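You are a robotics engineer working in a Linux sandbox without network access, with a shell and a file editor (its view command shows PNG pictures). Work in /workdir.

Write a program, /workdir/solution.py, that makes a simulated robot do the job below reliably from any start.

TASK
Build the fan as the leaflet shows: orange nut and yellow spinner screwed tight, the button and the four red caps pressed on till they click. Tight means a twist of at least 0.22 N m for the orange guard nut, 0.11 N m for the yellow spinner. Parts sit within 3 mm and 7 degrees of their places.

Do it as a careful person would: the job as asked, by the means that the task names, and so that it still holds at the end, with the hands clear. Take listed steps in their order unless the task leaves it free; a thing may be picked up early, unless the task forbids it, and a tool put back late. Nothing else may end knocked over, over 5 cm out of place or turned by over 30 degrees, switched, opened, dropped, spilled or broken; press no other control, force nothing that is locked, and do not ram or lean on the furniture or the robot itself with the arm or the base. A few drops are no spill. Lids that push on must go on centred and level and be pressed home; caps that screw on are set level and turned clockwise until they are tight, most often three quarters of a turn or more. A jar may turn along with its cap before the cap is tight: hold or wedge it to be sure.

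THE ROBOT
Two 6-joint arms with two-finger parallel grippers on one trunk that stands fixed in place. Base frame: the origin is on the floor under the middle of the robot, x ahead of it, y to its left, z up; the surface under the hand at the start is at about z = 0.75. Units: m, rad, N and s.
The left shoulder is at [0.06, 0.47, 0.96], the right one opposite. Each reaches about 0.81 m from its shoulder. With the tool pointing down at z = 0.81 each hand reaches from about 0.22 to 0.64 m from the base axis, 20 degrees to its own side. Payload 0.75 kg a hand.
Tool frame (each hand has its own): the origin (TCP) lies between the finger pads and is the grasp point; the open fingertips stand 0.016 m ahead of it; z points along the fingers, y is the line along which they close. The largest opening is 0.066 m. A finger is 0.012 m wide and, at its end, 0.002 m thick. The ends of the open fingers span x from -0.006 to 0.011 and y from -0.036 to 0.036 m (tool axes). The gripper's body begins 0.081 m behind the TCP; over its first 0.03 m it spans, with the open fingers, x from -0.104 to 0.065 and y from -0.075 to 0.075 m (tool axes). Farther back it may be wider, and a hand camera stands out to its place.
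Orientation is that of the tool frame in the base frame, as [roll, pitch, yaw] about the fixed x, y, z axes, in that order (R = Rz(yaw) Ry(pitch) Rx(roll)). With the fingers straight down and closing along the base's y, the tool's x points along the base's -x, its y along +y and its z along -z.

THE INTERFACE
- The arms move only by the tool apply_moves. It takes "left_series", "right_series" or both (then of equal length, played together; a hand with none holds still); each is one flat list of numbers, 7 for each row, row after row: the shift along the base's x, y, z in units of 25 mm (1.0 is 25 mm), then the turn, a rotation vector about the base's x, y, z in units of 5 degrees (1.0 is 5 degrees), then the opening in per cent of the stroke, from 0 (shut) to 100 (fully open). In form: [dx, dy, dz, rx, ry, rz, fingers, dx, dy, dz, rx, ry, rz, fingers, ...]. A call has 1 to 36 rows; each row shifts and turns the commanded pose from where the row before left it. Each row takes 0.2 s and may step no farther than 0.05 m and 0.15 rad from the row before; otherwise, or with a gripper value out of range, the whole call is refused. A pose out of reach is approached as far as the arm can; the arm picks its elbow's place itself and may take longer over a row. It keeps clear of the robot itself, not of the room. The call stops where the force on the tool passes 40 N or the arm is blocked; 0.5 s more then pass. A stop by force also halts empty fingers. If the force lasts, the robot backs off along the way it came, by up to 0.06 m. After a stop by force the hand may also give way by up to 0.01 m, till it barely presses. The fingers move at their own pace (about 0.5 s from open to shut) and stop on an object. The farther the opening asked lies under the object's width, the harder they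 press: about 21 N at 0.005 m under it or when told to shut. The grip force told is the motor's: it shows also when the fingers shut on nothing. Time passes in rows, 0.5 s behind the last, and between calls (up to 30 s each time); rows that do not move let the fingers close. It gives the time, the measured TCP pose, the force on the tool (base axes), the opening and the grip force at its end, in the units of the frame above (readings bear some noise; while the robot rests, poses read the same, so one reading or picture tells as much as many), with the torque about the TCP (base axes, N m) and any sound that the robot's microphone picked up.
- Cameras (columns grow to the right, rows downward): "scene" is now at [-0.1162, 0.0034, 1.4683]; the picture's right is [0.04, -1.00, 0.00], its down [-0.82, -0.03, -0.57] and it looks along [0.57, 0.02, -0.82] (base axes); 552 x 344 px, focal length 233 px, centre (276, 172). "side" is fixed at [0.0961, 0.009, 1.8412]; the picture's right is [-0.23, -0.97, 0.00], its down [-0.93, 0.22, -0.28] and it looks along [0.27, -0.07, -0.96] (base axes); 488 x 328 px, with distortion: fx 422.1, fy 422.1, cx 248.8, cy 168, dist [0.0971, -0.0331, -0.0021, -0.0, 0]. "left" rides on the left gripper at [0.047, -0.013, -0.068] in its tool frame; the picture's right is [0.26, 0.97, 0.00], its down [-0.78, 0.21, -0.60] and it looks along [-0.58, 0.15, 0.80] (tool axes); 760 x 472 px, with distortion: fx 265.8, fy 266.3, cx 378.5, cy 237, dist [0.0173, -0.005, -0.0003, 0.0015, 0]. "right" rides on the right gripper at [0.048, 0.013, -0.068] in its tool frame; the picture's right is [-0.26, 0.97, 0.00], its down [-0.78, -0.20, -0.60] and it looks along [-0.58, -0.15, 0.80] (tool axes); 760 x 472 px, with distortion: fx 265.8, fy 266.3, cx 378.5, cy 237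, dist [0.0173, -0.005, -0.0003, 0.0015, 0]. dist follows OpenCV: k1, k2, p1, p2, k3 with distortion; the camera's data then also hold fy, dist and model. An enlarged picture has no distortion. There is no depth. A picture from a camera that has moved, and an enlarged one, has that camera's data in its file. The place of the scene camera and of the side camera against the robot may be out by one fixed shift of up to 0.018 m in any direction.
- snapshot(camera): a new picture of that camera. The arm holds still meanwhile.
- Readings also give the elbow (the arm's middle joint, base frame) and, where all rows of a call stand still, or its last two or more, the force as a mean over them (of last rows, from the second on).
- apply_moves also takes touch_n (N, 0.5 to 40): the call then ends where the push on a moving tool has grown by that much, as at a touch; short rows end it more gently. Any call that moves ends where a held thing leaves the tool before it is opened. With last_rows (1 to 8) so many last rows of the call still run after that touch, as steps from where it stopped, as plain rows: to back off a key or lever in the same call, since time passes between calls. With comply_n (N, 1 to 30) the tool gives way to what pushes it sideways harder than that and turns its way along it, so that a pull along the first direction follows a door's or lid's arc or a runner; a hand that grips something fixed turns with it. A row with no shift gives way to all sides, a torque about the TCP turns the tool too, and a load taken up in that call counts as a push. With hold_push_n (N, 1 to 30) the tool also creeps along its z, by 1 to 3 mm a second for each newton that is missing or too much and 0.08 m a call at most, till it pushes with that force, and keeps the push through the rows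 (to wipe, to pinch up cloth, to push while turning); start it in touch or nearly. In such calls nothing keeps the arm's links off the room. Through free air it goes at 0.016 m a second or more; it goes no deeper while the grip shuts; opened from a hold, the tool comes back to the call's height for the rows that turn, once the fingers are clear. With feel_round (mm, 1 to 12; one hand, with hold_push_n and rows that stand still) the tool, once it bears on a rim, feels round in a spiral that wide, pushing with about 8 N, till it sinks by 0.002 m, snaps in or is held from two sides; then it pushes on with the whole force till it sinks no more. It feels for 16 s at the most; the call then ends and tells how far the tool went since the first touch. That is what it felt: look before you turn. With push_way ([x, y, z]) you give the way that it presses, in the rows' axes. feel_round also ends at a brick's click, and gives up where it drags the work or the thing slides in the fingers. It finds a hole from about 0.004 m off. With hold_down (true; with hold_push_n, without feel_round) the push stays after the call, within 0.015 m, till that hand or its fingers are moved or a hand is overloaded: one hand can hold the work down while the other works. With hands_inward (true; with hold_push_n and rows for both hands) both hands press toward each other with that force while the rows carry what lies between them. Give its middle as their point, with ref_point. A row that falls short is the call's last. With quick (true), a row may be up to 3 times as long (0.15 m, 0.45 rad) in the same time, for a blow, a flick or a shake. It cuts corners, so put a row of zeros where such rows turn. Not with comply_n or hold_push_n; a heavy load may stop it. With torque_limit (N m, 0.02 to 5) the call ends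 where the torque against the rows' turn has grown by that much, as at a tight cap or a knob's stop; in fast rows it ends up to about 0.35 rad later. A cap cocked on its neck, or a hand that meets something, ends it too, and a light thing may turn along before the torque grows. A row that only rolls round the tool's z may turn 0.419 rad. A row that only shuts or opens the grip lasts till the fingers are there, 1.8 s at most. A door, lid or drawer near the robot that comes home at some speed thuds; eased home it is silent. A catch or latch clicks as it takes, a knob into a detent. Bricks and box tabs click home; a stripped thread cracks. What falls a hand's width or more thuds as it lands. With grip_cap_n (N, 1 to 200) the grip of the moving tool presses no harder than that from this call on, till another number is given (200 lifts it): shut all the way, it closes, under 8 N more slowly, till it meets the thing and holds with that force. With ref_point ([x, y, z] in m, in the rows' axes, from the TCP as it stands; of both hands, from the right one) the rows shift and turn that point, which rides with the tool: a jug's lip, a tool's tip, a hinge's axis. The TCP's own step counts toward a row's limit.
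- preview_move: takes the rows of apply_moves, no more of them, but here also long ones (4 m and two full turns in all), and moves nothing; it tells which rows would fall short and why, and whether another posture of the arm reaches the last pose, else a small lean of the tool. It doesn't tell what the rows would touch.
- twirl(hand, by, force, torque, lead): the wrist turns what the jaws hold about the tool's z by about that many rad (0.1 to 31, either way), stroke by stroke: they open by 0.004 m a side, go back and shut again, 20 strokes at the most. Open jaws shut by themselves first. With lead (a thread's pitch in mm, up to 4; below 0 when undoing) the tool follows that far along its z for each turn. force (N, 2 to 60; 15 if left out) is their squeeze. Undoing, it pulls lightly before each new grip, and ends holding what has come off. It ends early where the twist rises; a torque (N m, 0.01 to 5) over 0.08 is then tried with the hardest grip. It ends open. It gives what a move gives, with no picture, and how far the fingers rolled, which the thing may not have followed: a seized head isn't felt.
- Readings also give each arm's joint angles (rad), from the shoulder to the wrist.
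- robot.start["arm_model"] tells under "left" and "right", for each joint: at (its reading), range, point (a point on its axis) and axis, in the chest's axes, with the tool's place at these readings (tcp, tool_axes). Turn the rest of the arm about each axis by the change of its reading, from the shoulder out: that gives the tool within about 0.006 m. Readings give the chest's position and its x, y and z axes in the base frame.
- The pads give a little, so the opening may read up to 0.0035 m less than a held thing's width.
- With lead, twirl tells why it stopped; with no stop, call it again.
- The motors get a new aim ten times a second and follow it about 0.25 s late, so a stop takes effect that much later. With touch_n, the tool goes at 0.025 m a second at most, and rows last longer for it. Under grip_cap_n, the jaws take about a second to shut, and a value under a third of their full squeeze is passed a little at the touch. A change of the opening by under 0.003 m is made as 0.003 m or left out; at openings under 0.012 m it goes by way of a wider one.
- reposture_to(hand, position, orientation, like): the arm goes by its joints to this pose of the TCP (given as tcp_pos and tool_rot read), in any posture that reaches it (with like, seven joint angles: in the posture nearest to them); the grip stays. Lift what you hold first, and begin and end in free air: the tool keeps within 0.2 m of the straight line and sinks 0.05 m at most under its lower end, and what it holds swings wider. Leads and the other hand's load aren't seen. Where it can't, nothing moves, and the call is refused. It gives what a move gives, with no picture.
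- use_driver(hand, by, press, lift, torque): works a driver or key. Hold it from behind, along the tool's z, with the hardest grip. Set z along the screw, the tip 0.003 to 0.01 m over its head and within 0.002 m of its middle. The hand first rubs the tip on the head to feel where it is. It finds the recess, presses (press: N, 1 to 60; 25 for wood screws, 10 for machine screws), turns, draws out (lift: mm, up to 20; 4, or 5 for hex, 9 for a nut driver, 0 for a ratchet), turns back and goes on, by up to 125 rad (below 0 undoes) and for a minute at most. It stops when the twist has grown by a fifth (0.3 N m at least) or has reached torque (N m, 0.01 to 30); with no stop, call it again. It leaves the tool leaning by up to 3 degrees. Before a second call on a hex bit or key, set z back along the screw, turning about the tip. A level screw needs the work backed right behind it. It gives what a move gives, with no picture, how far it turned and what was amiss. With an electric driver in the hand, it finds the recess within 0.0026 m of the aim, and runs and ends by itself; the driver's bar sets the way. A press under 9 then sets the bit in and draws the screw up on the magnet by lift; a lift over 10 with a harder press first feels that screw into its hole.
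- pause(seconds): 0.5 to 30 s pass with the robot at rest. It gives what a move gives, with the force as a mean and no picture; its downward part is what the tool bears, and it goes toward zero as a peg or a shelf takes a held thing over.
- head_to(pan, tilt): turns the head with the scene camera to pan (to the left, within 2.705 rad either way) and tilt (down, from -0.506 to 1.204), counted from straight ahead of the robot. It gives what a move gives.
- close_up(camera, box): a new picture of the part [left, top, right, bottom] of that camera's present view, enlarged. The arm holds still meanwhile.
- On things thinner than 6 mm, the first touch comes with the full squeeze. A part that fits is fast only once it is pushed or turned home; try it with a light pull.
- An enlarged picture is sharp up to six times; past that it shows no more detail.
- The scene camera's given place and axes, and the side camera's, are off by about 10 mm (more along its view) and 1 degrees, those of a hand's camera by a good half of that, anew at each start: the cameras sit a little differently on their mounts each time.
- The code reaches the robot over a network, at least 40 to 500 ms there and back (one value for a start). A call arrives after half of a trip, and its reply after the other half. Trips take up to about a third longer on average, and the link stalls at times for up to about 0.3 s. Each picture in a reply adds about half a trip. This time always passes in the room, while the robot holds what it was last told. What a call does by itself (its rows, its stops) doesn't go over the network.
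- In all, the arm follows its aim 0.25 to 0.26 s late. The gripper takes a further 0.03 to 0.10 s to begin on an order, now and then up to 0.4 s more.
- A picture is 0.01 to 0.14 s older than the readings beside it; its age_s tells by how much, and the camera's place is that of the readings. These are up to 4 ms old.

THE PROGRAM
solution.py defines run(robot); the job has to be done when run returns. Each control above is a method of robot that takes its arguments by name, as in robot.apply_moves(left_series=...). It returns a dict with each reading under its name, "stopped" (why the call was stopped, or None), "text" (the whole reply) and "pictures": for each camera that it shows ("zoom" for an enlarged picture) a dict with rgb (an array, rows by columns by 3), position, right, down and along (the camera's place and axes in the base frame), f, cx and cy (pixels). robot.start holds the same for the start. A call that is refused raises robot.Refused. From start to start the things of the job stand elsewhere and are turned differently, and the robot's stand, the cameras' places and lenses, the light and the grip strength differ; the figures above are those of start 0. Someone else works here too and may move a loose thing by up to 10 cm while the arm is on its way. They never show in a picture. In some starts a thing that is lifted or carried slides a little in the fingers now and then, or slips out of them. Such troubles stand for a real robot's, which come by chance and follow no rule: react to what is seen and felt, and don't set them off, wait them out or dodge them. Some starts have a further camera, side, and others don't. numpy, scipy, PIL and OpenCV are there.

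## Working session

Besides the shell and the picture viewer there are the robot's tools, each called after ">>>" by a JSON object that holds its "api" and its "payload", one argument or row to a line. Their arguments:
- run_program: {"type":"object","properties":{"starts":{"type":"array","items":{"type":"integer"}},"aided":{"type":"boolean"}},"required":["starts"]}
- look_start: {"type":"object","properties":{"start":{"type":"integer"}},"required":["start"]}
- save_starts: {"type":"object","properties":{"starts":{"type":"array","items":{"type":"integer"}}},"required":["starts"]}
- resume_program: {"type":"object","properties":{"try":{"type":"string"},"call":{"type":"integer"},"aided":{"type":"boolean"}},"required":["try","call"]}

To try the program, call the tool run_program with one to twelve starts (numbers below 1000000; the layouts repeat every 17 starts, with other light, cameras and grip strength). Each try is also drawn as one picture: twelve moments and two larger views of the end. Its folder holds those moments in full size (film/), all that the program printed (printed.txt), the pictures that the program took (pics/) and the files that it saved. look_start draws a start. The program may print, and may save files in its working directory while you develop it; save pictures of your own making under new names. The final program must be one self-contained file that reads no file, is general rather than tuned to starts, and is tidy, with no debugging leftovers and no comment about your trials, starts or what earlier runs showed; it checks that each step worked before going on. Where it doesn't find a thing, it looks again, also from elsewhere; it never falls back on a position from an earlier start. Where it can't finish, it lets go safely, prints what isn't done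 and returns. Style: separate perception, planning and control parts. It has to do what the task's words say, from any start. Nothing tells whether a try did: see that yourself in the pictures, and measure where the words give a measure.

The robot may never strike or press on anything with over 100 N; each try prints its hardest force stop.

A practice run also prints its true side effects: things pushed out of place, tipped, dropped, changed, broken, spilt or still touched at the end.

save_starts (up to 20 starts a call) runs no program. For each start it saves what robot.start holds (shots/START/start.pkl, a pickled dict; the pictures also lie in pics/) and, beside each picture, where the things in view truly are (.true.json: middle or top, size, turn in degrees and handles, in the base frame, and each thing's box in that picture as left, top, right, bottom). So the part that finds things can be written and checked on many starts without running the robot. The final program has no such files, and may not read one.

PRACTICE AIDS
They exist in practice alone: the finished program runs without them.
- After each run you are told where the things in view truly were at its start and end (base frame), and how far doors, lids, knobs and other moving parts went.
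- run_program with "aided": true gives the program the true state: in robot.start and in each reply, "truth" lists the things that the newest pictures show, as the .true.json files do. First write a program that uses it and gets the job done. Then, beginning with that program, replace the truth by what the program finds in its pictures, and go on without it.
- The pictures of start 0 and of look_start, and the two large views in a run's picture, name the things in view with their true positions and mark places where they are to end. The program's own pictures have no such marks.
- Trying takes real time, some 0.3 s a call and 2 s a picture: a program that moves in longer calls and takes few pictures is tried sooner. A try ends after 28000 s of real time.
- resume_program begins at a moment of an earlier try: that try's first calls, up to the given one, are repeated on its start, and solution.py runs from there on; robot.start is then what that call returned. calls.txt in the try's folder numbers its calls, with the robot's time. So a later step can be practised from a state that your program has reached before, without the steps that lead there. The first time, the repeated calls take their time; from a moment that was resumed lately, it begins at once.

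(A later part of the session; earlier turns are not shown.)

```bash
cd /workdir && cat src/f_track.py src/c_shapes.py
```

```text
# ======================================================================================
# Perception: finding the parts and the fan
# ======================================================================================

LEAST_SCORE = {FOOT: 0.35, REAR: 0.2, FRONT: 0.13, GUARDS: 0.13, PROPELLER: 0.45, NUT: 0.22, SPINNER: 0.35,
               BUTTON: 0.25, CAP: 0.35}
LEAST_SHARE = 0.4
LEVEL = np.array([0.4, 0.4, 5]) * DEG       # how far a part that stands on the board may be turned from a guess


def lying_pose(kind):
    """A part on its side over the origin, its top towards x."""
    return pose([-kind.height / 2, 0, kind.radius], rot_y(np.pi / 2))


def middle_of(kind, place):
    return apply(place, kind.height / 2 * UP)


def is_near(kind, place, other, turn):
    """Whether two poses of a part are the same, but for the errors of measuring and for this much of a turn."""
    turned = length(difference(place, other)[3:]) if kind.period else angle_between(place[:3, 2], other[:3, 2])
    return length(middle_of(kind, place) - middle_of(kind, other)) < 10 * MM and turned < turn


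def settled(kind, place):
    """Where a part ends up on the board once it is let go at a pose just over it."""
    if tilt_of(place) < 1:
        return lifted(righted(place), BOARD_TOP - place[2, 3])
    return pose(np.r_[middle_of(kind, place)[:2], BOARD_TOP], rot_z(heading(place[:3, 2]))) @ lying_pose(kind)


def end_for_end(kind, place):
    return place @ pose(kind.height * UP, rot_y(np.pi))


def stances(kind, point, world):
    """The ways in which a small part may rest over a point, likeliest first, as (pose, doubt of the turn) pairs."""
    beyond, doubt = world.beyond_board(point), 6 * MM
    if beyond < doubt:
        yield pose(np.r_[point[:2], BOARD_TOP]), LEVEL * [1, 1, 0.01]
    if beyond > kind.radius - doubt:
        yield pose(np.r_[point[:2], TABLE_TOP]), LEVEL * [1, 1, 0.01]
    if -doubt < beyond < kind.radius + doubt:
        outwards = unit([world.beyond_board(point + 1e-3 * axis) - beyond for axis in np.eye(3)])
        slope = np.arcsin((BOARD_TOP - TABLE_TOP) / (1.4 * kind.radius))
        leaning = pose(rotation=rot(np.cross(UP, outwards) * slope))
        middle = np.r_[point[:2], TABLE_TOP + kind.radius * np.sin(slope) + kind.height / 2 * np.cos(slope)]
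        yield shifted(leaning, middle - middle_of(kind, leaning)), np.array([10, 10, 0.05]) * DEG
    for yaw in np.arange(12) * 30 * DEG:
        yield pose(np.r_[point[:2], world.floor(point)], rot_z(yaw)) @ lying_pose(kind), np.array([2, 2, 15]) * DEG


def settle_small(shot, kind, point, world, others):
    """Fits a small part that was seen over a point, whichever way it rests."""
    best = None
    for rank, (guess, turn) in enumerate(stances(kind, point, world)):
        fit = measure(shot, kind, guess, others, np.array([5, 5, 1]) * MM, turn, 5 * MM)
        fit.share -= 0.04 * (tilt_of(guess) > 1)
        if best is None or fit.share > best.share + 0.02:
            best = fit
        if best.share > 0.93 and rank == 0:
            break
    return best


def hole_contrast(shot, kind, place, height):
    """How much the middle of one end of a knob stands out from the ring around it. A bright one may be a gleam."""
    rings = [np.c_[circle(radius, 16), np.full(16, height)] for radius in (1 * MM, 2.2 * MM, 5 * MM, 6 * MM)]
    rgb = shot.colours(apply(place, np.array(rings)))[0]
    darker = np.log(np.median(rgb[2:].sum(-1)) + 20) - np.log(rgb[:2].sum(-1) + 20)
    return float(np.maximum(darker, -0.4 * darker).mean())


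def right_way_round(shot, kind, place):
    """Turns a knob's pose end for end if the end that faces the camera shows that it is the other one."""
    facing_share = unit(shot.camera[:3, 3] - middle_of(kind, place)) @ place[:3, 2]
    if kind is NUT or abs(facing_share) < 0.3:
        return place
    top_shows = facing_share > 0
    holed = hole_contrast(shot, kind, place, kind.height * top_shows) > 0.2
    return end_for_end(kind, place) if holed == top_shows else place


def fit_candidate(shot, kind, place, world, others):
    """Fits a part at a place that a search has turned up."""
    if kind in SMALL:
        return settle_small(shot, kind, place[:3, 3], world, others)
    astride = world.beyond_board(place[:3, 3]) > -kind.radius and kind is not FOOT
    shift, turn = np.array([5, 5, 3 if astride else 1]) * MM, 4 * DEG if astride else LEVEL
    return measure(shot, kind, place, others, shift, turn, 7 * MM)


def refit(shot, world, part):
    """The best fit for a loose part that should be near its known place; None if nothing like it shows there."""
    kind, others = part.kind, world.without(part).parts
    point = middle_of(kind, part.place)
    floor = np.r_[point[:2], world.floor(point)]
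    yaws = heading(part.place[:3, 0]) + np.arange(-3, 4) * 4 * DEG if kind.period else None
    found = [place for score, place in search(shot, kind, floor, (0.025, 0.025), yaws) if score > LEAST_SCORE[kind]]
    if kind in SMALL:
        found = sorted(found, key=lambda place: length(place[:2, 3] - point[:2])) + [pose(floor)]
    fits = [fit_candidate(shot, kind, place, world, others) for place in found[:1] if not world.is_astray(part)]
    if not fits or fits[0].share < 0.9:
        fits.append(measure(shot, kind, part.place, others, 4 * MM, 5 * DEG, 6 * MM))
        fits[-1].share -= 0.05
    best = max(fits, key=lambda fit: fit.share)
    return best if best.share > LEAST_SHARE + 0.15 * (kind in SMALL) else None


def refind(shot, world, part):
    """The present pose of a loose part, turned like its known one where it looks the same; None if it is gone."""
    fit, kind = refit(shot, world, part), part.kind
    if fit is None or kind not in SMALL:
        return fit and fit.place
    place = fit.place if fit.place[:3, 2] @ part.place[:3, 2] > -0.7 else end_for_end(kind, fit.place)
    if not part.inspected or not is_near(kind, place, part.place, 30 * DEG):
        place = right_way_round(shot, kind, place)
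    return pose(place[:3, 3], rot_between(part.place[:3, 2], place[:3, 2]) @ part.place[:3, :3])


def still_there(shot, world, part):
    fit = measure(shot, part.kind, part.place, world.without(part).parts, 1.5 * MM, 1 * DEG, 4 * MM)
    return fit.share > (0.7 if part.kind in SMALL else 0.35 if part.kind is FRONT else 0.5)


def accounted_for(shot, kind, place, parts):
    """Whether what was found at a place lies within one of these parts, or in line with one as the camera sees it."""
    eye, point = shot.camera[:3, 3], middle_of(kind, place)
    for part in parts:
        middle = middle_of(part.kind, part.place)
        if part.kind is not FOOT and length(middle - point) < 0.7 * max(part.kind.radius, kind.radius) + 6 * MM:
            return True
        if part.kind.paint == kind.paint and length(np.cross(middle - eye, unit(point - eye))) < part.kind.radius + 5 * MM:
            return True
    ray = apply(inverse(shot.camera), point)
    return bool(first_hits(ray[None] / ray[2], shot.bodies(parts))[0][0] < ray[2]) and kind in SMALL


def missing_kinds(world):
    return [kind for kind in (REAR, PROPELLER, FRONT, NUT, SPINNER, CAP, BUTTON)
            for _ in range(sum(s.kind is kind for s in world.steps_left) - sum(p.kind is kind for p in world.loose))]


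def is_other_guard(shot, world, kind, fit):
    """Whether a fit of one guard is rather a view of the other one."""
    other = {REAR: FRONT, FRONT: REAR}.get(kind)
    rival = other and refit(shot, world, Part(other, settled(other, fit.place)))
    return bool(rival) and rival.share > fit.share + 0.05


def find_missing(shot, world, kinds, least=0.5):
    """Adds to the world whichever of its missing parts of these kinds the shot shows."""
    for kind in kinds:
        for score, place in search(shot, kind, world.board[:3, 3], BOARD_HALF + [0.07, 0.14]):
            if kind not in missing_kinds(world) or score < LEAST_SCORE[kind]:
                break
            if not accounted_for(shot, kind, place, world.parts):
                fit = fit_candidate(shot, kind, place, world, world.parts)
                if fit.share > (0.3 if kind is FRONT else least) and not is_other_guard(shot, world, kind, fit):
                    world.loose.append(Part(kind, fit.place))


def as_one(parts):
    """Parts as one kind, in the frame of the first."""
    frame = inverse(parts[0].place)
    return Kind("group", joined(*((part.kind.mesh, frame @ part.place) for part in parts)), parts[0].kind.paint)


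def lug_turn(shot, place, others):
    """The turn about its axis that brings the rear guard's lugs to where a shot shows them."""
    angles = np.arange(720) * 0.5 * DEG
    points = apply(place, np.array([[radius * MM * level(a) + 41 * MM * UP for a in angles] for radius in (96, 99, 102)]))
    rgb, seen = shot.colours(points)
    rays = apply(inverse(shot.camera), points).reshape(-1, 3)
    bodies = shot.bodies([Part(DRUM, place), *others])
    seen &= np.isinf(first_hits(rays / rays[:, 2:], bodies)[0]).reshape(seen.shape)
    votes = (np.minimum(3 * likeness(rgb, GREEN) + likeness(rgb, RED) - 1, 1) * seen).sum(0)
    turns = angles[:180] - np.pi / 4
    off_lug = np.abs((angles - turns[:, None]) % (np.pi / 2) - PIN_ANGLES[0])
    return turns[np.argmax(shortfall(off_lug, 7 * DEG) @ votes - 15 * np.abs(turns))]


def track_fan(shot, world, within, load=(), least=LEAST_SHARE):
    """Brings the fan's pose up to date, which may be this far off. Tells whether the fan was found."""
    anchor = world.on_fan(REAR) or world.foot
    kind = GUARDS if world.on_fan(FRONT) else anchor.kind
    others = [part for part in (*world.parts, *load) if part is not anchor and (kind, part.kind) != (GUARDS, FRONT)]
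    guess = righted(anchor.place)
    guess[2, 3] = BOARD_TOP + (anchor.kind is REAR) * STEPS[1].home[2, 3]
    shift, turn, reach = np.array([3, 3, 1]) * MM, LEVEL, 3 * MM
    if within > 5 * MM:
        turns = min(kind.period / 2, 25 * within if kind is FOOT else 12 * within)
        found = search(shot, kind, guess[:3, 3], (within, within), heading(guess[:3, 0]) + np.arange(-turns, turns, 0.06))
        if not found or found[0][0] < 0.5 * LEAST_SCORE[kind]:
            return False
        guess, reach = found[0][1], 6 * MM
        moved = guess @ inverse(anchor.place)
        others = [Part(part.kind, moved @ part.place) if part in world.fan else part for part in others]
    elif any(part.kind in (REAR, FRONT) for part in load):
        shift, turn, reach, least = np.array([1, 1, 0.7]) * MM, 0.5 * DEG, 2 * MM, 0.25
    shape = as_one([anchor, world.on_fan(FRONT)]) if kind is GUARDS else kind
    fit = measure(shot, shape, guess, others, shift, turn, reach)
    yaw = lug_turn(shot, fit.place, [*world.loose, *load]) if anchor.kind is REAR else 0
    if abs(yaw) > 1 * DEG:
        turned = fit.place @ pose(rotation=rot_z(yaw))
        others = [Part(part.kind, turned @ inverse(guess) @ part.place) if part.kind is CAP and part in world.fan else part
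                  for part in others]
        fit = max(fit, measure(shot, shape, turned, others, shift, turn, reach), key=lambda fit: fit.share)
    if fit.share < least or fit.share * fit.count < 16:
        return False
    world.move_fan(fit.place @ inverse(anchor.place))
    return True


def locate_fan(shot, world, load=()):
    """Tracks the fan in ever wider bounds, in case it has been moved. Failing that, a poorer match in place will do."""
    return (any(track_fan(shot, world, within, load) for within in (4 * MM, 25 * MM, 125 * MM))
            or track_fan(shot, world, 4 * MM, load, 0.8 * LEAST_SHARE))


def seated_pose(shot, world, step, known):
    """The pose of a part that was last known to be about on its seat; None if it does not show there."""
    seat, play, best = world.seat(step), 0.6 if step.kind in SMALL else 2, None
    over = inverse(seat) @ known
    yaws = heading(over[:3, 0]) + np.arange(0, 90 if step.kind is PROPELLER else 1, 6) * DEG
    shift, turn = np.array([play, play, 4]) * MM, np.array([2, 2, 3]) * DEG
    tries = [(seat @ pose(over[2, 3] * UP, rot_z(yaw)), 1, 0) for yaw in yaws]
    for guess, scale, handicap in tries + [(known, 1, 0.1), (known, 2.5, 0.15)] * (step.kind not in SMALL):
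        fit = measure(shot, step.kind, guess, world.parts, scale * shift, scale * turn, scale * 4 * MM)
        best = fit if best is None or fit.share > best.share + handicap else best
        if best.share > 0.8:
            break
    return best.place if best.share > LEAST_SHARE else None


def is_seated(step, error):
    """Whether a part with this pose in the frame of its home is on its seat, though perhaps not yet fastened."""
    tilt, turn = (7 * DEG, np.inf) if step.kind in SMALL or step.kind is PROPELLER else (2.2 * DEG, 4 * DEG)
    return (length(error[:2, 3]) < 3.5 * MM and error[2, 3] < step.rest + 3.5 * MM and tilt_of(error) < tilt
            and abs(heading(error[:3, 0])) < turn)


def held_pose(shot, kind, held, others):
    """A held part's pose in the tool frame; None if it does not show. It may have drooped, slid or tipped there."""
    shift, turn = np.array([3, 0.4, 3]) * MM, np.array([1, 5, 2]) * DEG
    if kind is REAR:
        shift, turn = np.array([5, 2, 8]) * MM, np.array([6, 6, 3]) * DEG
    if kind in SMALL:
        moved = [pose(PAD, rot_y(angle)) @ pose(-PAD) @ held for angle in (-20 * DEG, 20 * DEG)]
    else:
        moved = [inverse(shot.tool) @ lifted(shot.tool @ held, -depth) for depth in (6 * MM, 12 * MM)]
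    best = None
    for guess, scale, handicap in [(held, 1, 0), (held, 3, 0.03)] + [(guess, 1.5, 0.1) for guess in moved]:
        fit = measure(shot, kind, shot.tool @ guess, others, scale * shift, scale * turn, scale * 4 * MM, shot.tool[:3, :3])
        best = fit if best is None or fit.share > best.share + handicap else best
        if best.share > 0.85:
            break
    return inverse(shot.tool) @ best.place if best.share > LEAST_SHARE else None
# Every part's own frame has its origin in the middle of its underside and z up its axis.
# The foot's origin lies under the shaft, with x towards the toe.
PIN_ANGLES = np.pi / 4 + np.arange(4) * np.pi / 2
PIN_CIRCLE = 99 * MM
PEG = np.array([100, 0, 20]) * MM
PAD = np.array([3.6, 0, 11]) * MM       # the middle between the finger pads, in the tool frame
TABLE_TOP, BOARD_TOP = 0.750, 0.757
BOARD_HALF = np.array([0.155, 0.4])
WORK_PLACE = np.array([0.5, 0.0, BOARD_TOP])        # the middle of the space ahead that both arms reach


def on_pin_circle(angle):
    return pose(level(angle) * PIN_CIRCLE, rot_z(angle))


def shaft_mesh():
    """The threaded boss and the shaft on top of the motor."""
    return Mesh(lathe([(13.5, 97.3), (13.5, 112.5), (5.9, 112.5), (5.9, 117), (2.95, 117), (2.95, 155), (2, 156),
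                       (0, 156)], [CREAM] * 2 + [STEEL] * 5, 24))


def foot_mesh():
    plate = np.array([(125.1, 0), (124.7, 17.9), (119.5, 31.4), (109.3, 41.4), (96.1, 46.4), (40.1, 55.3), (-8, 62.6),
                      (-21.6, 61.2), (-37.2, 55.8), (-51.7, 44.3), (-61.7, 28.2), (-65.2, 12.8), (-65.7, 0),
                      (-65.6, -29.8), (-57.6, -49.5), (-40.5, -62.2), (-22.1, -64.4), (-8.1, -62.2), (40, -54.4),
                      (96, -45.8), (109.2, -41.2), (119.5, -31.3), (124.6, -17.9)])
    inset = plate + 1.5 * unit(np.roll(plate, -1, 0) - np.roll(plate, 1, 0))[:, ::-1] * [-1, 1]
    key = square(14.8, 8)[1::2]
    lofts = [prism([(inset, 2.2), (plate, 5.2), (plate, 18.2), (inset, 20.7)], CREAM),
             lathe([(0, 30), (28, 30), (36.1, 42), (36.1, 93), (34.1, 95), (0, 95)], CREAM),
             prism([(key, 95), (key, 97.3)], DARK),
             *shaft_mesh().lofts,
             lathe([(2.9, 20), (2.9, 29.3), (2.3, 29.9), (0, 29.9)], DARK, 16, pose(PEG * [1, 1, 0]))]
    bracket = np.vstack([circle(15.7, 16)[:9], [(-19, -43), (19, -43)]])
    for angle in (0, np.pi):
        place = pose(63 * MM * UP, rot_z(angle) @ rot([np.pi / 2, 0, 0]))
        lofts.append(prism([(bracket, 37.5), (bracket, 43.6)], CREAM, place))
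        lofts.append(lathe([(8.75, 43.6), (8.75, 49.4), (7.2, 50.9), (0, 50.9)], GREEN, 24, place))
    return Mesh(*lofts)


def rear_guard_mesh():
    hole, hub = square(15.55, 48), circle(37.05, 48)
    lug = np.vstack([np.roll(circle(8.9, 24), 6, 0)[:13], [(-13, 8.9), (-13, -8.9)]])
    lofts = [lathe(ring(82.95, 88, 33.8, 42.1), GREEN, 96),
             loft([(hole, 0), (hub, 0), (hub, 3.1), (hole, 3.1), (hole, 0)], GREEN)]
    for angle in PIN_ANGLES:
        lofts.append(prism([(lug, 37.4), (lug, 42)], GREEN, on_pin_circle(angle)))
        lofts.append(lathe([(2.95, 42), (2.95, 54.2), (2.35, 54.8), (0, 54.8)], GREEN, 16, on_pin_circle(angle)))
    return Mesh(*lofts)


def front_guard_mesh():
    bridge = np.array([(-14, -6.1), (-6, -6.1), (-6, 6.1), (-14, 6.1)])
    lofts = [lathe(ring(83.05, 88, 0, 6), GREEN, 96),
             lathe([(0, 41), (20, 41), (20, 53.5), (18, 55.8), (13.1, 55.8), (0, 56)], [GREEN] * 4 + [CREAM])]
    for angle in PIN_ANGLES:
        lofts.append(lathe(ring(3.65, 9, 0, 3.9), GREEN, 24, on_pin_circle(angle)))
        lofts.append(prism([(bridge, 0), (bridge, 3.9)], GREEN, on_pin_circle(angle)))
    return Mesh(*lofts)


def propeller_mesh():
    blade = np.array([(13.4, -5.3, 5.7), (39.9, -17.9, 4.1), (47.5, -20.6, 3.9), (55, -20.7, 4), (62.3, -16.9, 4.7),
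                      (68.2, -8.3, 6), (71.3, 4.5, 7.8), (70.4, 18.4, 9.8), (63.9, 32.9, 12.1), (54.4, 42.1, 14.2),
                      (46.4, 44.8, 15.4), (39, 42, 16.6), (27.5, 21.3, 15.7), (21.1, 13.4, 15), (11.3, 4.8, 14.4)])
    sections = [(blade[:, :2], blade[:, 2] - 0.6), (blade[:, :2], blade[:, 2])]
    return Mesh(lathe(ring(3.35, 16.1, 0, 28), BLUE),
                *(prism(sections, BLUE, pose(rotation=rot_z(k * np.pi / 2))) for k in range(4)))


def knob_mesh(radius, shoulder, crown, height, paint):
    """A round cap with a bevelled top and a blind hole underneath; the crown is (radius, height)."""
    return Mesh(lathe([(0, 1), (3.3, 1), (3.3, 0), (radius, 0), (radius, shoulder), crown, (0, height)],
                      [HIDDEN] * 2 + [paint] * 4))


def finger_mesh(opening):
    """Both fingers in the tool frame. Only their slim ends are modelled closely enough to be fitted."""
    sections = [(-70, -24, 26, 9, 52), (-38, -21, 24, 5, 46), (-24, -16, 16.4, 3.9, 19.7), (16, -1.4, 8.6, -0.1, 1.6)]
    lofts = []
    for side in (1, -1):
        outlines = [((np.array([(x1, y0), (x1, y1), (x0, y1), (x0, y0)]) + [0, opening / MM / 2]) * [1, side], z)
                    for z, x0, x1, y0, y1 in sections]
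        lofts.append(prism([(outline[::side], z) for outline, z in outlines], [HIDDEN] * 3 + [FINGER] * 2))
    return Mesh(*lofts)


def cloud_of(*meshes, spacing=4 * MM):
    """Points spread over the surfaces of meshes."""
    points = []
    for quad in (mesh.points[face] for mesh in meshes for face in mesh.faces):
        sides = np.linalg.norm(quad - np.roll(quad, 1, 0), axis=1)
        u, v = (np.linspace(0, 1, int(span / spacing) + 2)[:, None] for span in (sides[1::2].max(), sides[::2].max()))
        near, far = quad[0] + u * (quad[1] - quad[0]), quad[3] + u * (quad[2] - quad[3])
        points.append((near + v[:, None] * (far - near)).reshape(-1, 3))
    points = np.vstack(points)
    return points[np.unique(np.floor(points / spacing), axis=0, return_index=True)[1]]


class Kind:
    """One kind of part. The cage is the profile of a guard's wires, which are too thin to be fitted."""

    def __init__(self, name, mesh, paint, period=0.0, cage=None):
        self.name, self.mesh, self.paint, self.cage = name, mesh, paint, cage
        self.period = period        # the turn about its axis after which it looks the same; 0 for round parts
        self.radius = np.linalg.norm(mesh.points[:, :2], axis=1).max()
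        self.height = mesh.points[:, 2].max()

    def cloud(self):
        return cloud_of(self.mesh, *([Mesh(lathe(self.cage, HIDDEN))] if self.cage else []))


FOOT = Kind("foot", foot_mesh(), CREAM, 2 * np.pi)
REAR = Kind("rear guard", rear_guard_mesh(), GREEN, np.pi / 2, [(37, 2), (62, 4), (76, 11), (84, 22), (86, 34)])
FRONT = Kind("front guard", front_guard_mesh(), GREEN, np.pi / 2, [(86, 6), (84, 18), (76, 30), (60, 39), (20, 43)])
PROPELLER = Kind("propeller", propeller_mesh(), BLUE, np.pi / 2)
NUT = Kind("nut", Mesh(lathe([(14, 0), (23.85, 0), (23.85, 13.2), (22.5, 14.1), (14, 14.1), (14, 0)],
                             [ORANGE] * 4 + [HIDDEN], 48)), ORANGE)
SPINNER = Kind("spinner", knob_mesh(13.47, 16.2, (10.75, 19.7), 21, YELLOW), YELLOW)
BUTTON = Kind("button", knob_mesh(10.95, 14.7, (10.2, 16.5), 17, DARK), DARK)
CAP = Kind("cap", knob_mesh(7.98, 15.85, (7.25, 17.45), 18, RED), RED)

GUARDS = Kind("guards", joined((REAR.mesh, pose()), (FRONT.mesh, pose(42.1 * MM * UP))), GREEN, np.pi / 2)
DRUM = Kind("guards without lugs",
            Mesh(lathe([(0, 0), (62, 0), (88, 33.8), (88, 48.1), (20, 60), (20, 98), (0, 98)], HIDDEN, 48)), GREEN)
SMALL = (NUT, SPINNER, BUTTON, CAP)
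```

```bash
cd /workdir && cat dev/view.py | head -60; cat dev/rep.py | head -80; python dev/view.py 068_start54:574 068_start54:585 068_start54:594 068_start54:614
```

```text
"""view.py RUN:call[:view[:a|b]] ... ; a = state after"""
exec(open('/workdir/dev/rep.py').read()); ims=[]
for a in sys.argv[1:]:
    a=a.split(':'); r=Run(a[0]); j,shot=r.shot(int(a[1])); w=j if a[-1]=='b' else r.after(int(a[1])); parts=list(w.world.parts)
    if j.load: parts=[p for p in parts if length((p.place-j.load.part.place)[:3,3])>.01]+[j.load.part]
    ims.append(overlay(shot,parts,int(a[2]) if len(a)>2 else -1))
montage(ims,2 if len(ims)>1 else 1)
"""Replays shots of a run offline."""
exec(open('/workdir/dev/off.py').read())
_w=open('/workdir/dev/wrap.py').read()
exec(_w[_w.index('KINDS ='):_w.index('RESUME =')]); exec(_w[_w.index('def load_world'):_w.index('def dump_lens')]); exec(_w[_w.index('def load_job'):_w.index('def patch')])
class Rb: start={}
class Run:
    def __init__(s,name):
        s.dir=sorted(glob.glob(f'/workdir/runs/{name}*'))[0]; s.L=pickle.load(open(s.dir+'/log.pkl','rb'))
        s.files=[f for f in sorted(glob.glob(s.dir+'/pics/*.png'),key=lambda f:(int(os.path.basename(f).split('_')[0]),f)) if not os.path.basename(f).startswith('000_')]
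        s.n0=s.L.get('n0',0)
        if s.n0: s.files=s.files[len(s.files)-sum(len(r['pictures']) if 'pictures' in r else 0 for n,k,r in s.L['calls']):] if 0 else [f for f in s.files if os.path.basename(f).split('_')[0]!=os.path.basename(s.files[0]).split('_')[0]]
    def index(s,call): return min(range(len(s.L['shots'])),key=lambda i:abs(s.L['shots'][i]['state']['call']-call))
    def pic(s,k):
        f=s.files[k]; d=json.load(open(f[:-4]+'.json')); d['rgb']=cv2.imread(f)[:,:,::-1]; return d
    def shot(s,call):
        d=s.L['shots'][s.index(call)]; j=load_job(Rb,d['state']); lens=j.scene if d['camera']=='scene' else j.arms[d['camera']].lens
        return j,lens.shot([View(s.pic(d['first']+k),lens.gains) for k in range(d['count'])],d['opening'])
    def after(s,call):
        c=s.L['shots'][s.index(call)]['state']['call']
        return load_job(Rb,min([d for d in s.L['states']+[x['state'] for x in s.L['shots']] if d['call']>=c and d is not s.L['shots'][s.index(call)]['state']],key=lambda d:d['call']))
    def truth(s,call):
        for n,k,r in s.L['calls'][:call-s.n0][::-1]:
            if n=='snapshot' and r.get('truth'): return r['truth']
def overlay(shot,parts,v=-1,scale=1,others=()):
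    view=shot.views[v]; items=[]
    for p in parts:
        pl=inverse(shot.camera)@p.place; o=outline_of(view,p.kind.mesh,pl,shot.bodies([q for q in [*parts,*others] if q is not p]))
        if len(o.edges)<3: continue
        pts,px,n=o.locate(p.kind.mesh,pl); span=int(np.clip(.6*MM*view.f/np.median(pts[:,2]),2,70)); off,clear=find_edges(o,px,n,span)
        good=(clear>.3)&(np.abs(off)<3*np.hypot(.35,.07*MM*view.f/pts[:,2])); items+=[(px[good],(0,255,0)),(px[~good],(255,0,255))]
    return draw(view,items,scale)
```

```bash
cd /workdir && cat src/e_vision.py
```

```text
# ======================================================================================
# Perception: pictures, paints and the fitting of shapes to edges
# ======================================================================================

MAT_COLOUR = np.array([85.0, 95.0, 103.0])
RIBBED = (ORANGE, YELLOW)       # the paints of the parts that have fine ribs, which their shapes leave out


class View:
    """A picture as a pinhole camera took it. Camera axes: x right, y down, z along the view."""

    def __init__(self, picture, gains=1.0):
        self.f, self.centre = picture["f"], np.array([picture["cx"], picture["cy"]]) - 0.5
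        rgb = picture["rgb"]
        if "dist" in picture:
            lens = np.array([[self.f, 0, self.centre[0]], [0, picture["fy"], self.centre[1]], [0, 0, 1]])
            pinhole = lens.copy()
            pinhole[1, 1] = self.f
            maps = cv2.initUndistortRectifyMap(lens, np.asarray(picture["dist"], float), None, pinhole,
                                               rgb.shape[1::-1], cv2.CV_32F)
            rgb = cv2.remap(rgb, *maps, cv2.INTER_CUBIC, borderMode=cv2.BORDER_REPLICATE)
        self.rgb = (rgb * gains).astype(np.float32)
        self.size = np.array(rgb.shape[1::-1])
        axes = np.stack([picture["right"], picture["down"], picture["along"]], 1)
        self.told = pose(picture["position"], Rotation.from_matrix(axes).as_matrix())

    def project(self, points):
        return points[..., :2] / np.maximum(points[..., 2:], 1e-4) * self.f + self.centre

    def rays(self, pixels):
        flat = (np.asarray(pixels, float) - self.centre) / self.f
        return np.concatenate([flat, np.ones_like(flat[..., :1])], -1)

    def inside(self, pixels, margin=0):
        return ((pixels >= margin) & (pixels <= self.size - 1 - margin)).all(-1)

    def box_around(self, points):
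        """The box, shaped like the picture, that holds these points; no smaller than is worth enlarging."""
        pixels = self.project(points)
        low, high = pixels.min(0), pixels.max(0)
        half = np.clip(((high - low) / self.size).max(), 1 / 6, 0.99) * self.size / 2
        middle = np.clip((low + high) / 2, half, self.size - half)
        return [int(x) for x in (*(middle - half), *(middle + half))]

    def colours(self, pixels):
        """The colours at a two-dimensional array of pixels."""
        return cv2.remap(self.rgb, pixels.astype(np.float32), None, cv2.INTER_LINEAR,
                         borderMode=cv2.BORDER_REPLICATE)


def likeness(rgb, paint):
    """How much white-balanced colours look like a paint, from 0 to 1."""
    logs = np.log(rgb + 10)
    u, v = logs[..., 0] - logs[..., 1], logs[..., 2] - logs[..., 1]
    if paint == GREEN:
        score = np.minimum((-u - 0.08) / 0.35, (0.04 - v) / 0.2)
    elif paint == BLUE:
        score = np.minimum((-u - 0.18) / 0.3, (v + 0.08) / 0.12)
    elif paint == RED:
        score = np.minimum((u - 0.28) / 0.4, (v + 0.6) / 0.25)
    elif paint == ORANGE:
        score = np.minimum((u - 0.3) / 0.17, (-v - 0.35) / 0.3)
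    elif paint == YELLOW:
        score = np.minimum((-v - 0.45) / 0.35, (0.48 - u) / 0.12)
    elif paint == WOOD:
        score = np.minimum((u - 0.08) / 0.12, (-v - 0.15) / 0.15)
    elif paint == CREAM:
        light = rgb.mean(-1)
        score = np.maximum((light - 110) / 60, np.minimum((u - v + 0.1) / 0.18, (light - 40) / 30))
        score = np.minimum(score, (0.36 - np.hypot(u - 0.03, v + 0.05)) / 0.12)
    else:
        score = np.minimum((92 - rgb.max(-1)) / 45, (0.45 - np.hypot(u, v)) / 0.2)
    return np.clip(score, 0, 1)


def first_hits(rays, bodies):
    """The depth and paint of what each ray meets first among (mesh, pose in the camera) bodies."""
    depth, paint = np.full(len(rays), np.inf), np.full(len(rays), BACKDROP)
    rays32 = rays.astype(np.float32)
    for mesh, place in bodies:
        eye = inverse(place)[:3, 3]
        facing = np.flatnonzero(np.sum((eye - mesh.centres) * mesh.normals, 1) > 0)
        quads = apply(place, mesh.points)[mesh.faces[facing]]
        walls = unit(np.cross(quads, np.roll(quads, -1, 1))).astype(np.float32)
        within = rays32 @ walls[:, 0].T <= 1e-6
        for k in (1, 2, 3):
            within &= rays32 @ walls[:, k].T <= 1e-6
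        r, q = np.nonzero(within)
        normals = mesh.normals[facing[q]] @ place[:3, :3].T
        reach = np.sum(normals * quads[q, 0], 1) / np.minimum(np.sum(normals * rays[r], 1), -1e-9)
        reach[reach <= 0] = np.inf
        np.minimum.at(depth, r, reach)
        nearest = np.isfinite(reach) & (reach == depth[r])
        paint[r[nearest]] = mesh.paints[facing[q[nearest]]]
    return depth, paint


@dataclass
class Outline:
    """Points on the visible paint borders of a shape in one view."""
    view: View
    edges: np.ndarray       # the mesh edge of each point, running with the shape on its left
    along: np.ndarray       # where on that edge, from 0 to 1
    inner: np.ndarray       # the paint on the shape's side
    outer: np.ndarray       # the paint beyond

    def locate(self, mesh, place):
        """The points in the camera frame, their pixels and the outward normals in the picture."""
        start, end = (apply(place, mesh.points[self.edges[:, k]]) for k in (0, 1))
        points = start + self.along[:, None] * (end - start)
        pixels = self.view.project(points)
        way = unit(self.view.project(points + 1e-4 * unit(end - start)) - pixels)
        return points, pixels, np.stack([-way[:, 1], way[:, 0]], 1)

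    def only(self, keep):
        return Outline(self.view, self.edges[keep], self.along[keep], self.inner[keep], self.outer[keep])


def outline_of(view, mesh, place, others=(), most=500, gap=2.0):
    """Samples the borders of a shape that should show in a view, given the other bodies there."""
    eye = inverse(place)[:3, 3]
    facing = np.sum((eye - mesh.centres) * mesh.normals, 1) > 0
    edges = np.vstack([mesh.edges, mesh.edges[:, [1, 0, 3, 2]]])
    left, right = mesh.paints[edges[:, 2]], mesh.paints[edges[:, 3]]
    edges = edges[facing[edges[:, 2]] & (left != HIDDEN) & (~facing[edges[:, 3]] | (left < right))]
    ends = apply(place, mesh.points)[edges[:, :2]]
    pixels = view.project(ends)
    near = (ends[..., 2].min(1) > 0.01) & (pixels.max(1) > 0).all(1) & (pixels.min(1) < view.size).all(1)
    edges, spans = edges[near], np.linalg.norm(pixels[near, 1] - pixels[near, 0], axis=1)
    total = np.r_[0, np.cumsum(spans)]
    marks = np.arange(0.5, total[-1], max(2.0, total[-1] / most))
    which = np.searchsorted(total, marks, side="right") - 1
    inner = mesh.paints[edges[which, 2]]
    outline = Outline(view, edges[which], (marks - total[which]) / spans[which], inner, inner)
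    points, pixels, normals = outline.locate(mesh, place)
    probes = np.vstack([pixels - 0.3 * normals, pixels + gap * normals])
    depth, paint = (a.reshape(2, -1) for a in first_hits(view.rays(probes), [(mesh, place), *others]))
    outline.outer = paint[1]
    clear = (depth[1] > points[:, 2] - 2 * MM) & (paint[0] == inner)
    clear &= ~(np.isin(inner, (STEEL, CREAM)) & np.isin(paint[1], (STEEL, CREAM)) | (inner == STEEL) & (paint[1] == BACKDROP))
    return outline.only(clear & (paint[1] != inner) & (paint[1] < FINGER) & view.inside(pixels, 3))


def find_edges(outline, pixels, normals, reach):
    """Searches across an outline; gives each edge's offset in pixels and how clear it is."""
    steps = np.arange(-reach - 5, reach + 6)
    line = pixels[:, None] + steps[None, :, None] * normals[:, None]
    side = (normals[:, ::-1] * [1, -1])[:, None]
    rgb = sum(outline.view.colours(line + k * side) for k in (-1.2, 0, 1.2)) / 3
    belongs = np.zeros(rgb.shape[:2])
    for inner, outer in set(zip(outline.inner, outline.outer)):
        rows = (outline.inner == inner) & (outline.outer == outer)
        if inner in (DARK, FINGER) and outer in (BACKDROP, CREAM):
            belongs[rows] = -np.log(rgb[rows].max(-1) + 10) / 0.5
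        elif inner in (CREAM, STEEL) and outer != BACKDROP:
            belongs[rows] = 1 - likeness(rgb[rows], outer)
        else:
            belongs[rows] = likeness(rgb[rows], inner)
    mean = (belongs[:, :-1] + belongs[:, 1:]) / 2
    fall = np.minimum(mean[:, 2:-7] - mean[:, 7:-2], 1) * outline.view.inside(line[:, 5:-5], 3)
    change = np.linalg.norm(rgb[:, 2:] - rgb[:, :-2], axis=2)
    near = steps[5:-5] / (reach + 1)
    best = np.argmax(fall * (1 - 0.5 * near ** 2) * np.sqrt(change[:, 4:-4]), 1)
    rows = np.arange(len(best))[:, None]
    window = best[:, None] + 5 + np.arange(-3, 4)
    contrast = rgb[rows[:, 0], window[:, -1]] - rgb[rows[:, 0], window[:, 0]]
    slope = np.einsum("nkc,nc->nk", rgb[rows, window + 1] - rgb[rows, window - 1], unit(contrast))
    slope = np.maximum(slope - 0.3 * slope.max(1, keepdims=True), 0) + 1e-6
    offset = np.sum(slope * steps[window], 1) / slope.sum(1)
    return offset, np.clip((fall[rows[:, 0], best] - 0.2) / 0.4, 0, 1)


@dataclass
class Fit:
    """A shape's pose, and how well the pictures bear it out."""
    place: np.ndarray
    cover: np.ndarray       # the covariance of a step that nudges the pose
    share: float            # the share of the expected outline that was found in place
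    count: int              # the number of outline points found in place

    def moved(self, frame):
        """The same fit in another frame, given the pose of its present frame in that one."""
        turn = np.kron(np.eye(2), frame[:3, :3])
        return Fit(frame @ self.place, turn @ self.cover @ turn.T, self.share, self.count)


def spread(shift, turn, axes=np.eye(3)):
    """A pose covariance from the standard deviations along and about axes, one for each or one for all."""
    roots = np.kron(np.eye(2), axes) * np.r_[np.ones(3) * shift, np.ones(3) * turn]
    return roots @ roots.T


def edge_terms(outline, mesh, place, targets):
    """How far an outline lies from its edges, the slope of that, and its noise, all in pixels."""
    points, pixels, normals = outline.locate(mesh, place)
    scale = outline.view.f / points[:, 2]
    way = np.c_[normals, -np.sum(normals * points[:, :2], 1) / points[:, 2]] * scale[:, None]
    slope = np.c_[way, np.cross(points - place[:3, 3], way)]
    roughness = np.where(np.isin(outline.inner, RIBBED), 0.2 * MM, 0.07 * MM)
    return np.sum((targets - pixels) * normals, 1), slope, np.hypot(0.35, roughness * scale)


def fit_shape(views, mesh, guess, cover, others=(), reach=4 * MM, start=None):
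    """Fits a shape to the edges in views taken from one place; the guess and its covariance are the prior.

    A seventh unknown lets all edges lie a little outside or inside the outline, so that size says little of range.
    """
    prior, place = np.eye(7), guess if start is None else start
    prior[:6, :6] = np.linalg.inv(cover)
    normal, swell, share, count = prior, 0.0, 0.0, 0
    reaches = [reach, reach] + [reach / 2 ** k for k in range(1, 6) if reach / 2 ** k > 0.6 * MM] + [0.6 * MM] * 2
    for reach in reaches:
        found = []
        for view in views:
            outline = outline_of(view, mesh, place, others)
            if len(outline.edges) > 5:
                points, pixels, normals = outline.locate(mesh, place)
                span = int(np.clip(reach * view.f / np.median(points[:, 2]), 2, 70))
                offset, clear = find_edges(outline, pixels, normals, span)
                found.append((outline, pixels + offset[:, None] * normals, clear, np.full(len(clear), span)))
        if not found:
            return Fit(place, cover, 0.0, 0)
        clear, spans = (np.concatenate([f[k] for f in found]) for k in (2, 3))
        for narrowing in (1.0, 0.6, 0.35, 0.2, 0.2):
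            terms = [edge_terms(outline, mesh, place, targets) for outline, targets, _, _ in found]
            miss, slope, noise = (np.concatenate(t) for t in zip(*terms))
            miss, slope = miss - swell * noise, np.c_[slope, noise]
            width = np.maximum(1.5 * noise, spans * narrowing * 0.5)
            weight = clear / (1 + (miss / width) ** 2) ** 2 / noise ** 2 * min(1, 120 / len(miss))
            normal = slope.T @ (slope * weight[:, None]) + prior
            step = np.linalg.solve(normal, slope.T @ (weight * miss) + prior @ np.r_[difference(guess, place), -swell])
            place, swell = nudged(place, step[:6]), swell + step[6]
        good = (clear > 0.3) & (np.abs(miss) < 3 * noise)
        share, count = float(good.mean()), int(good.sum())
    return Fit(place, np.linalg.inv(normal)[:6, :6], share, count)
```

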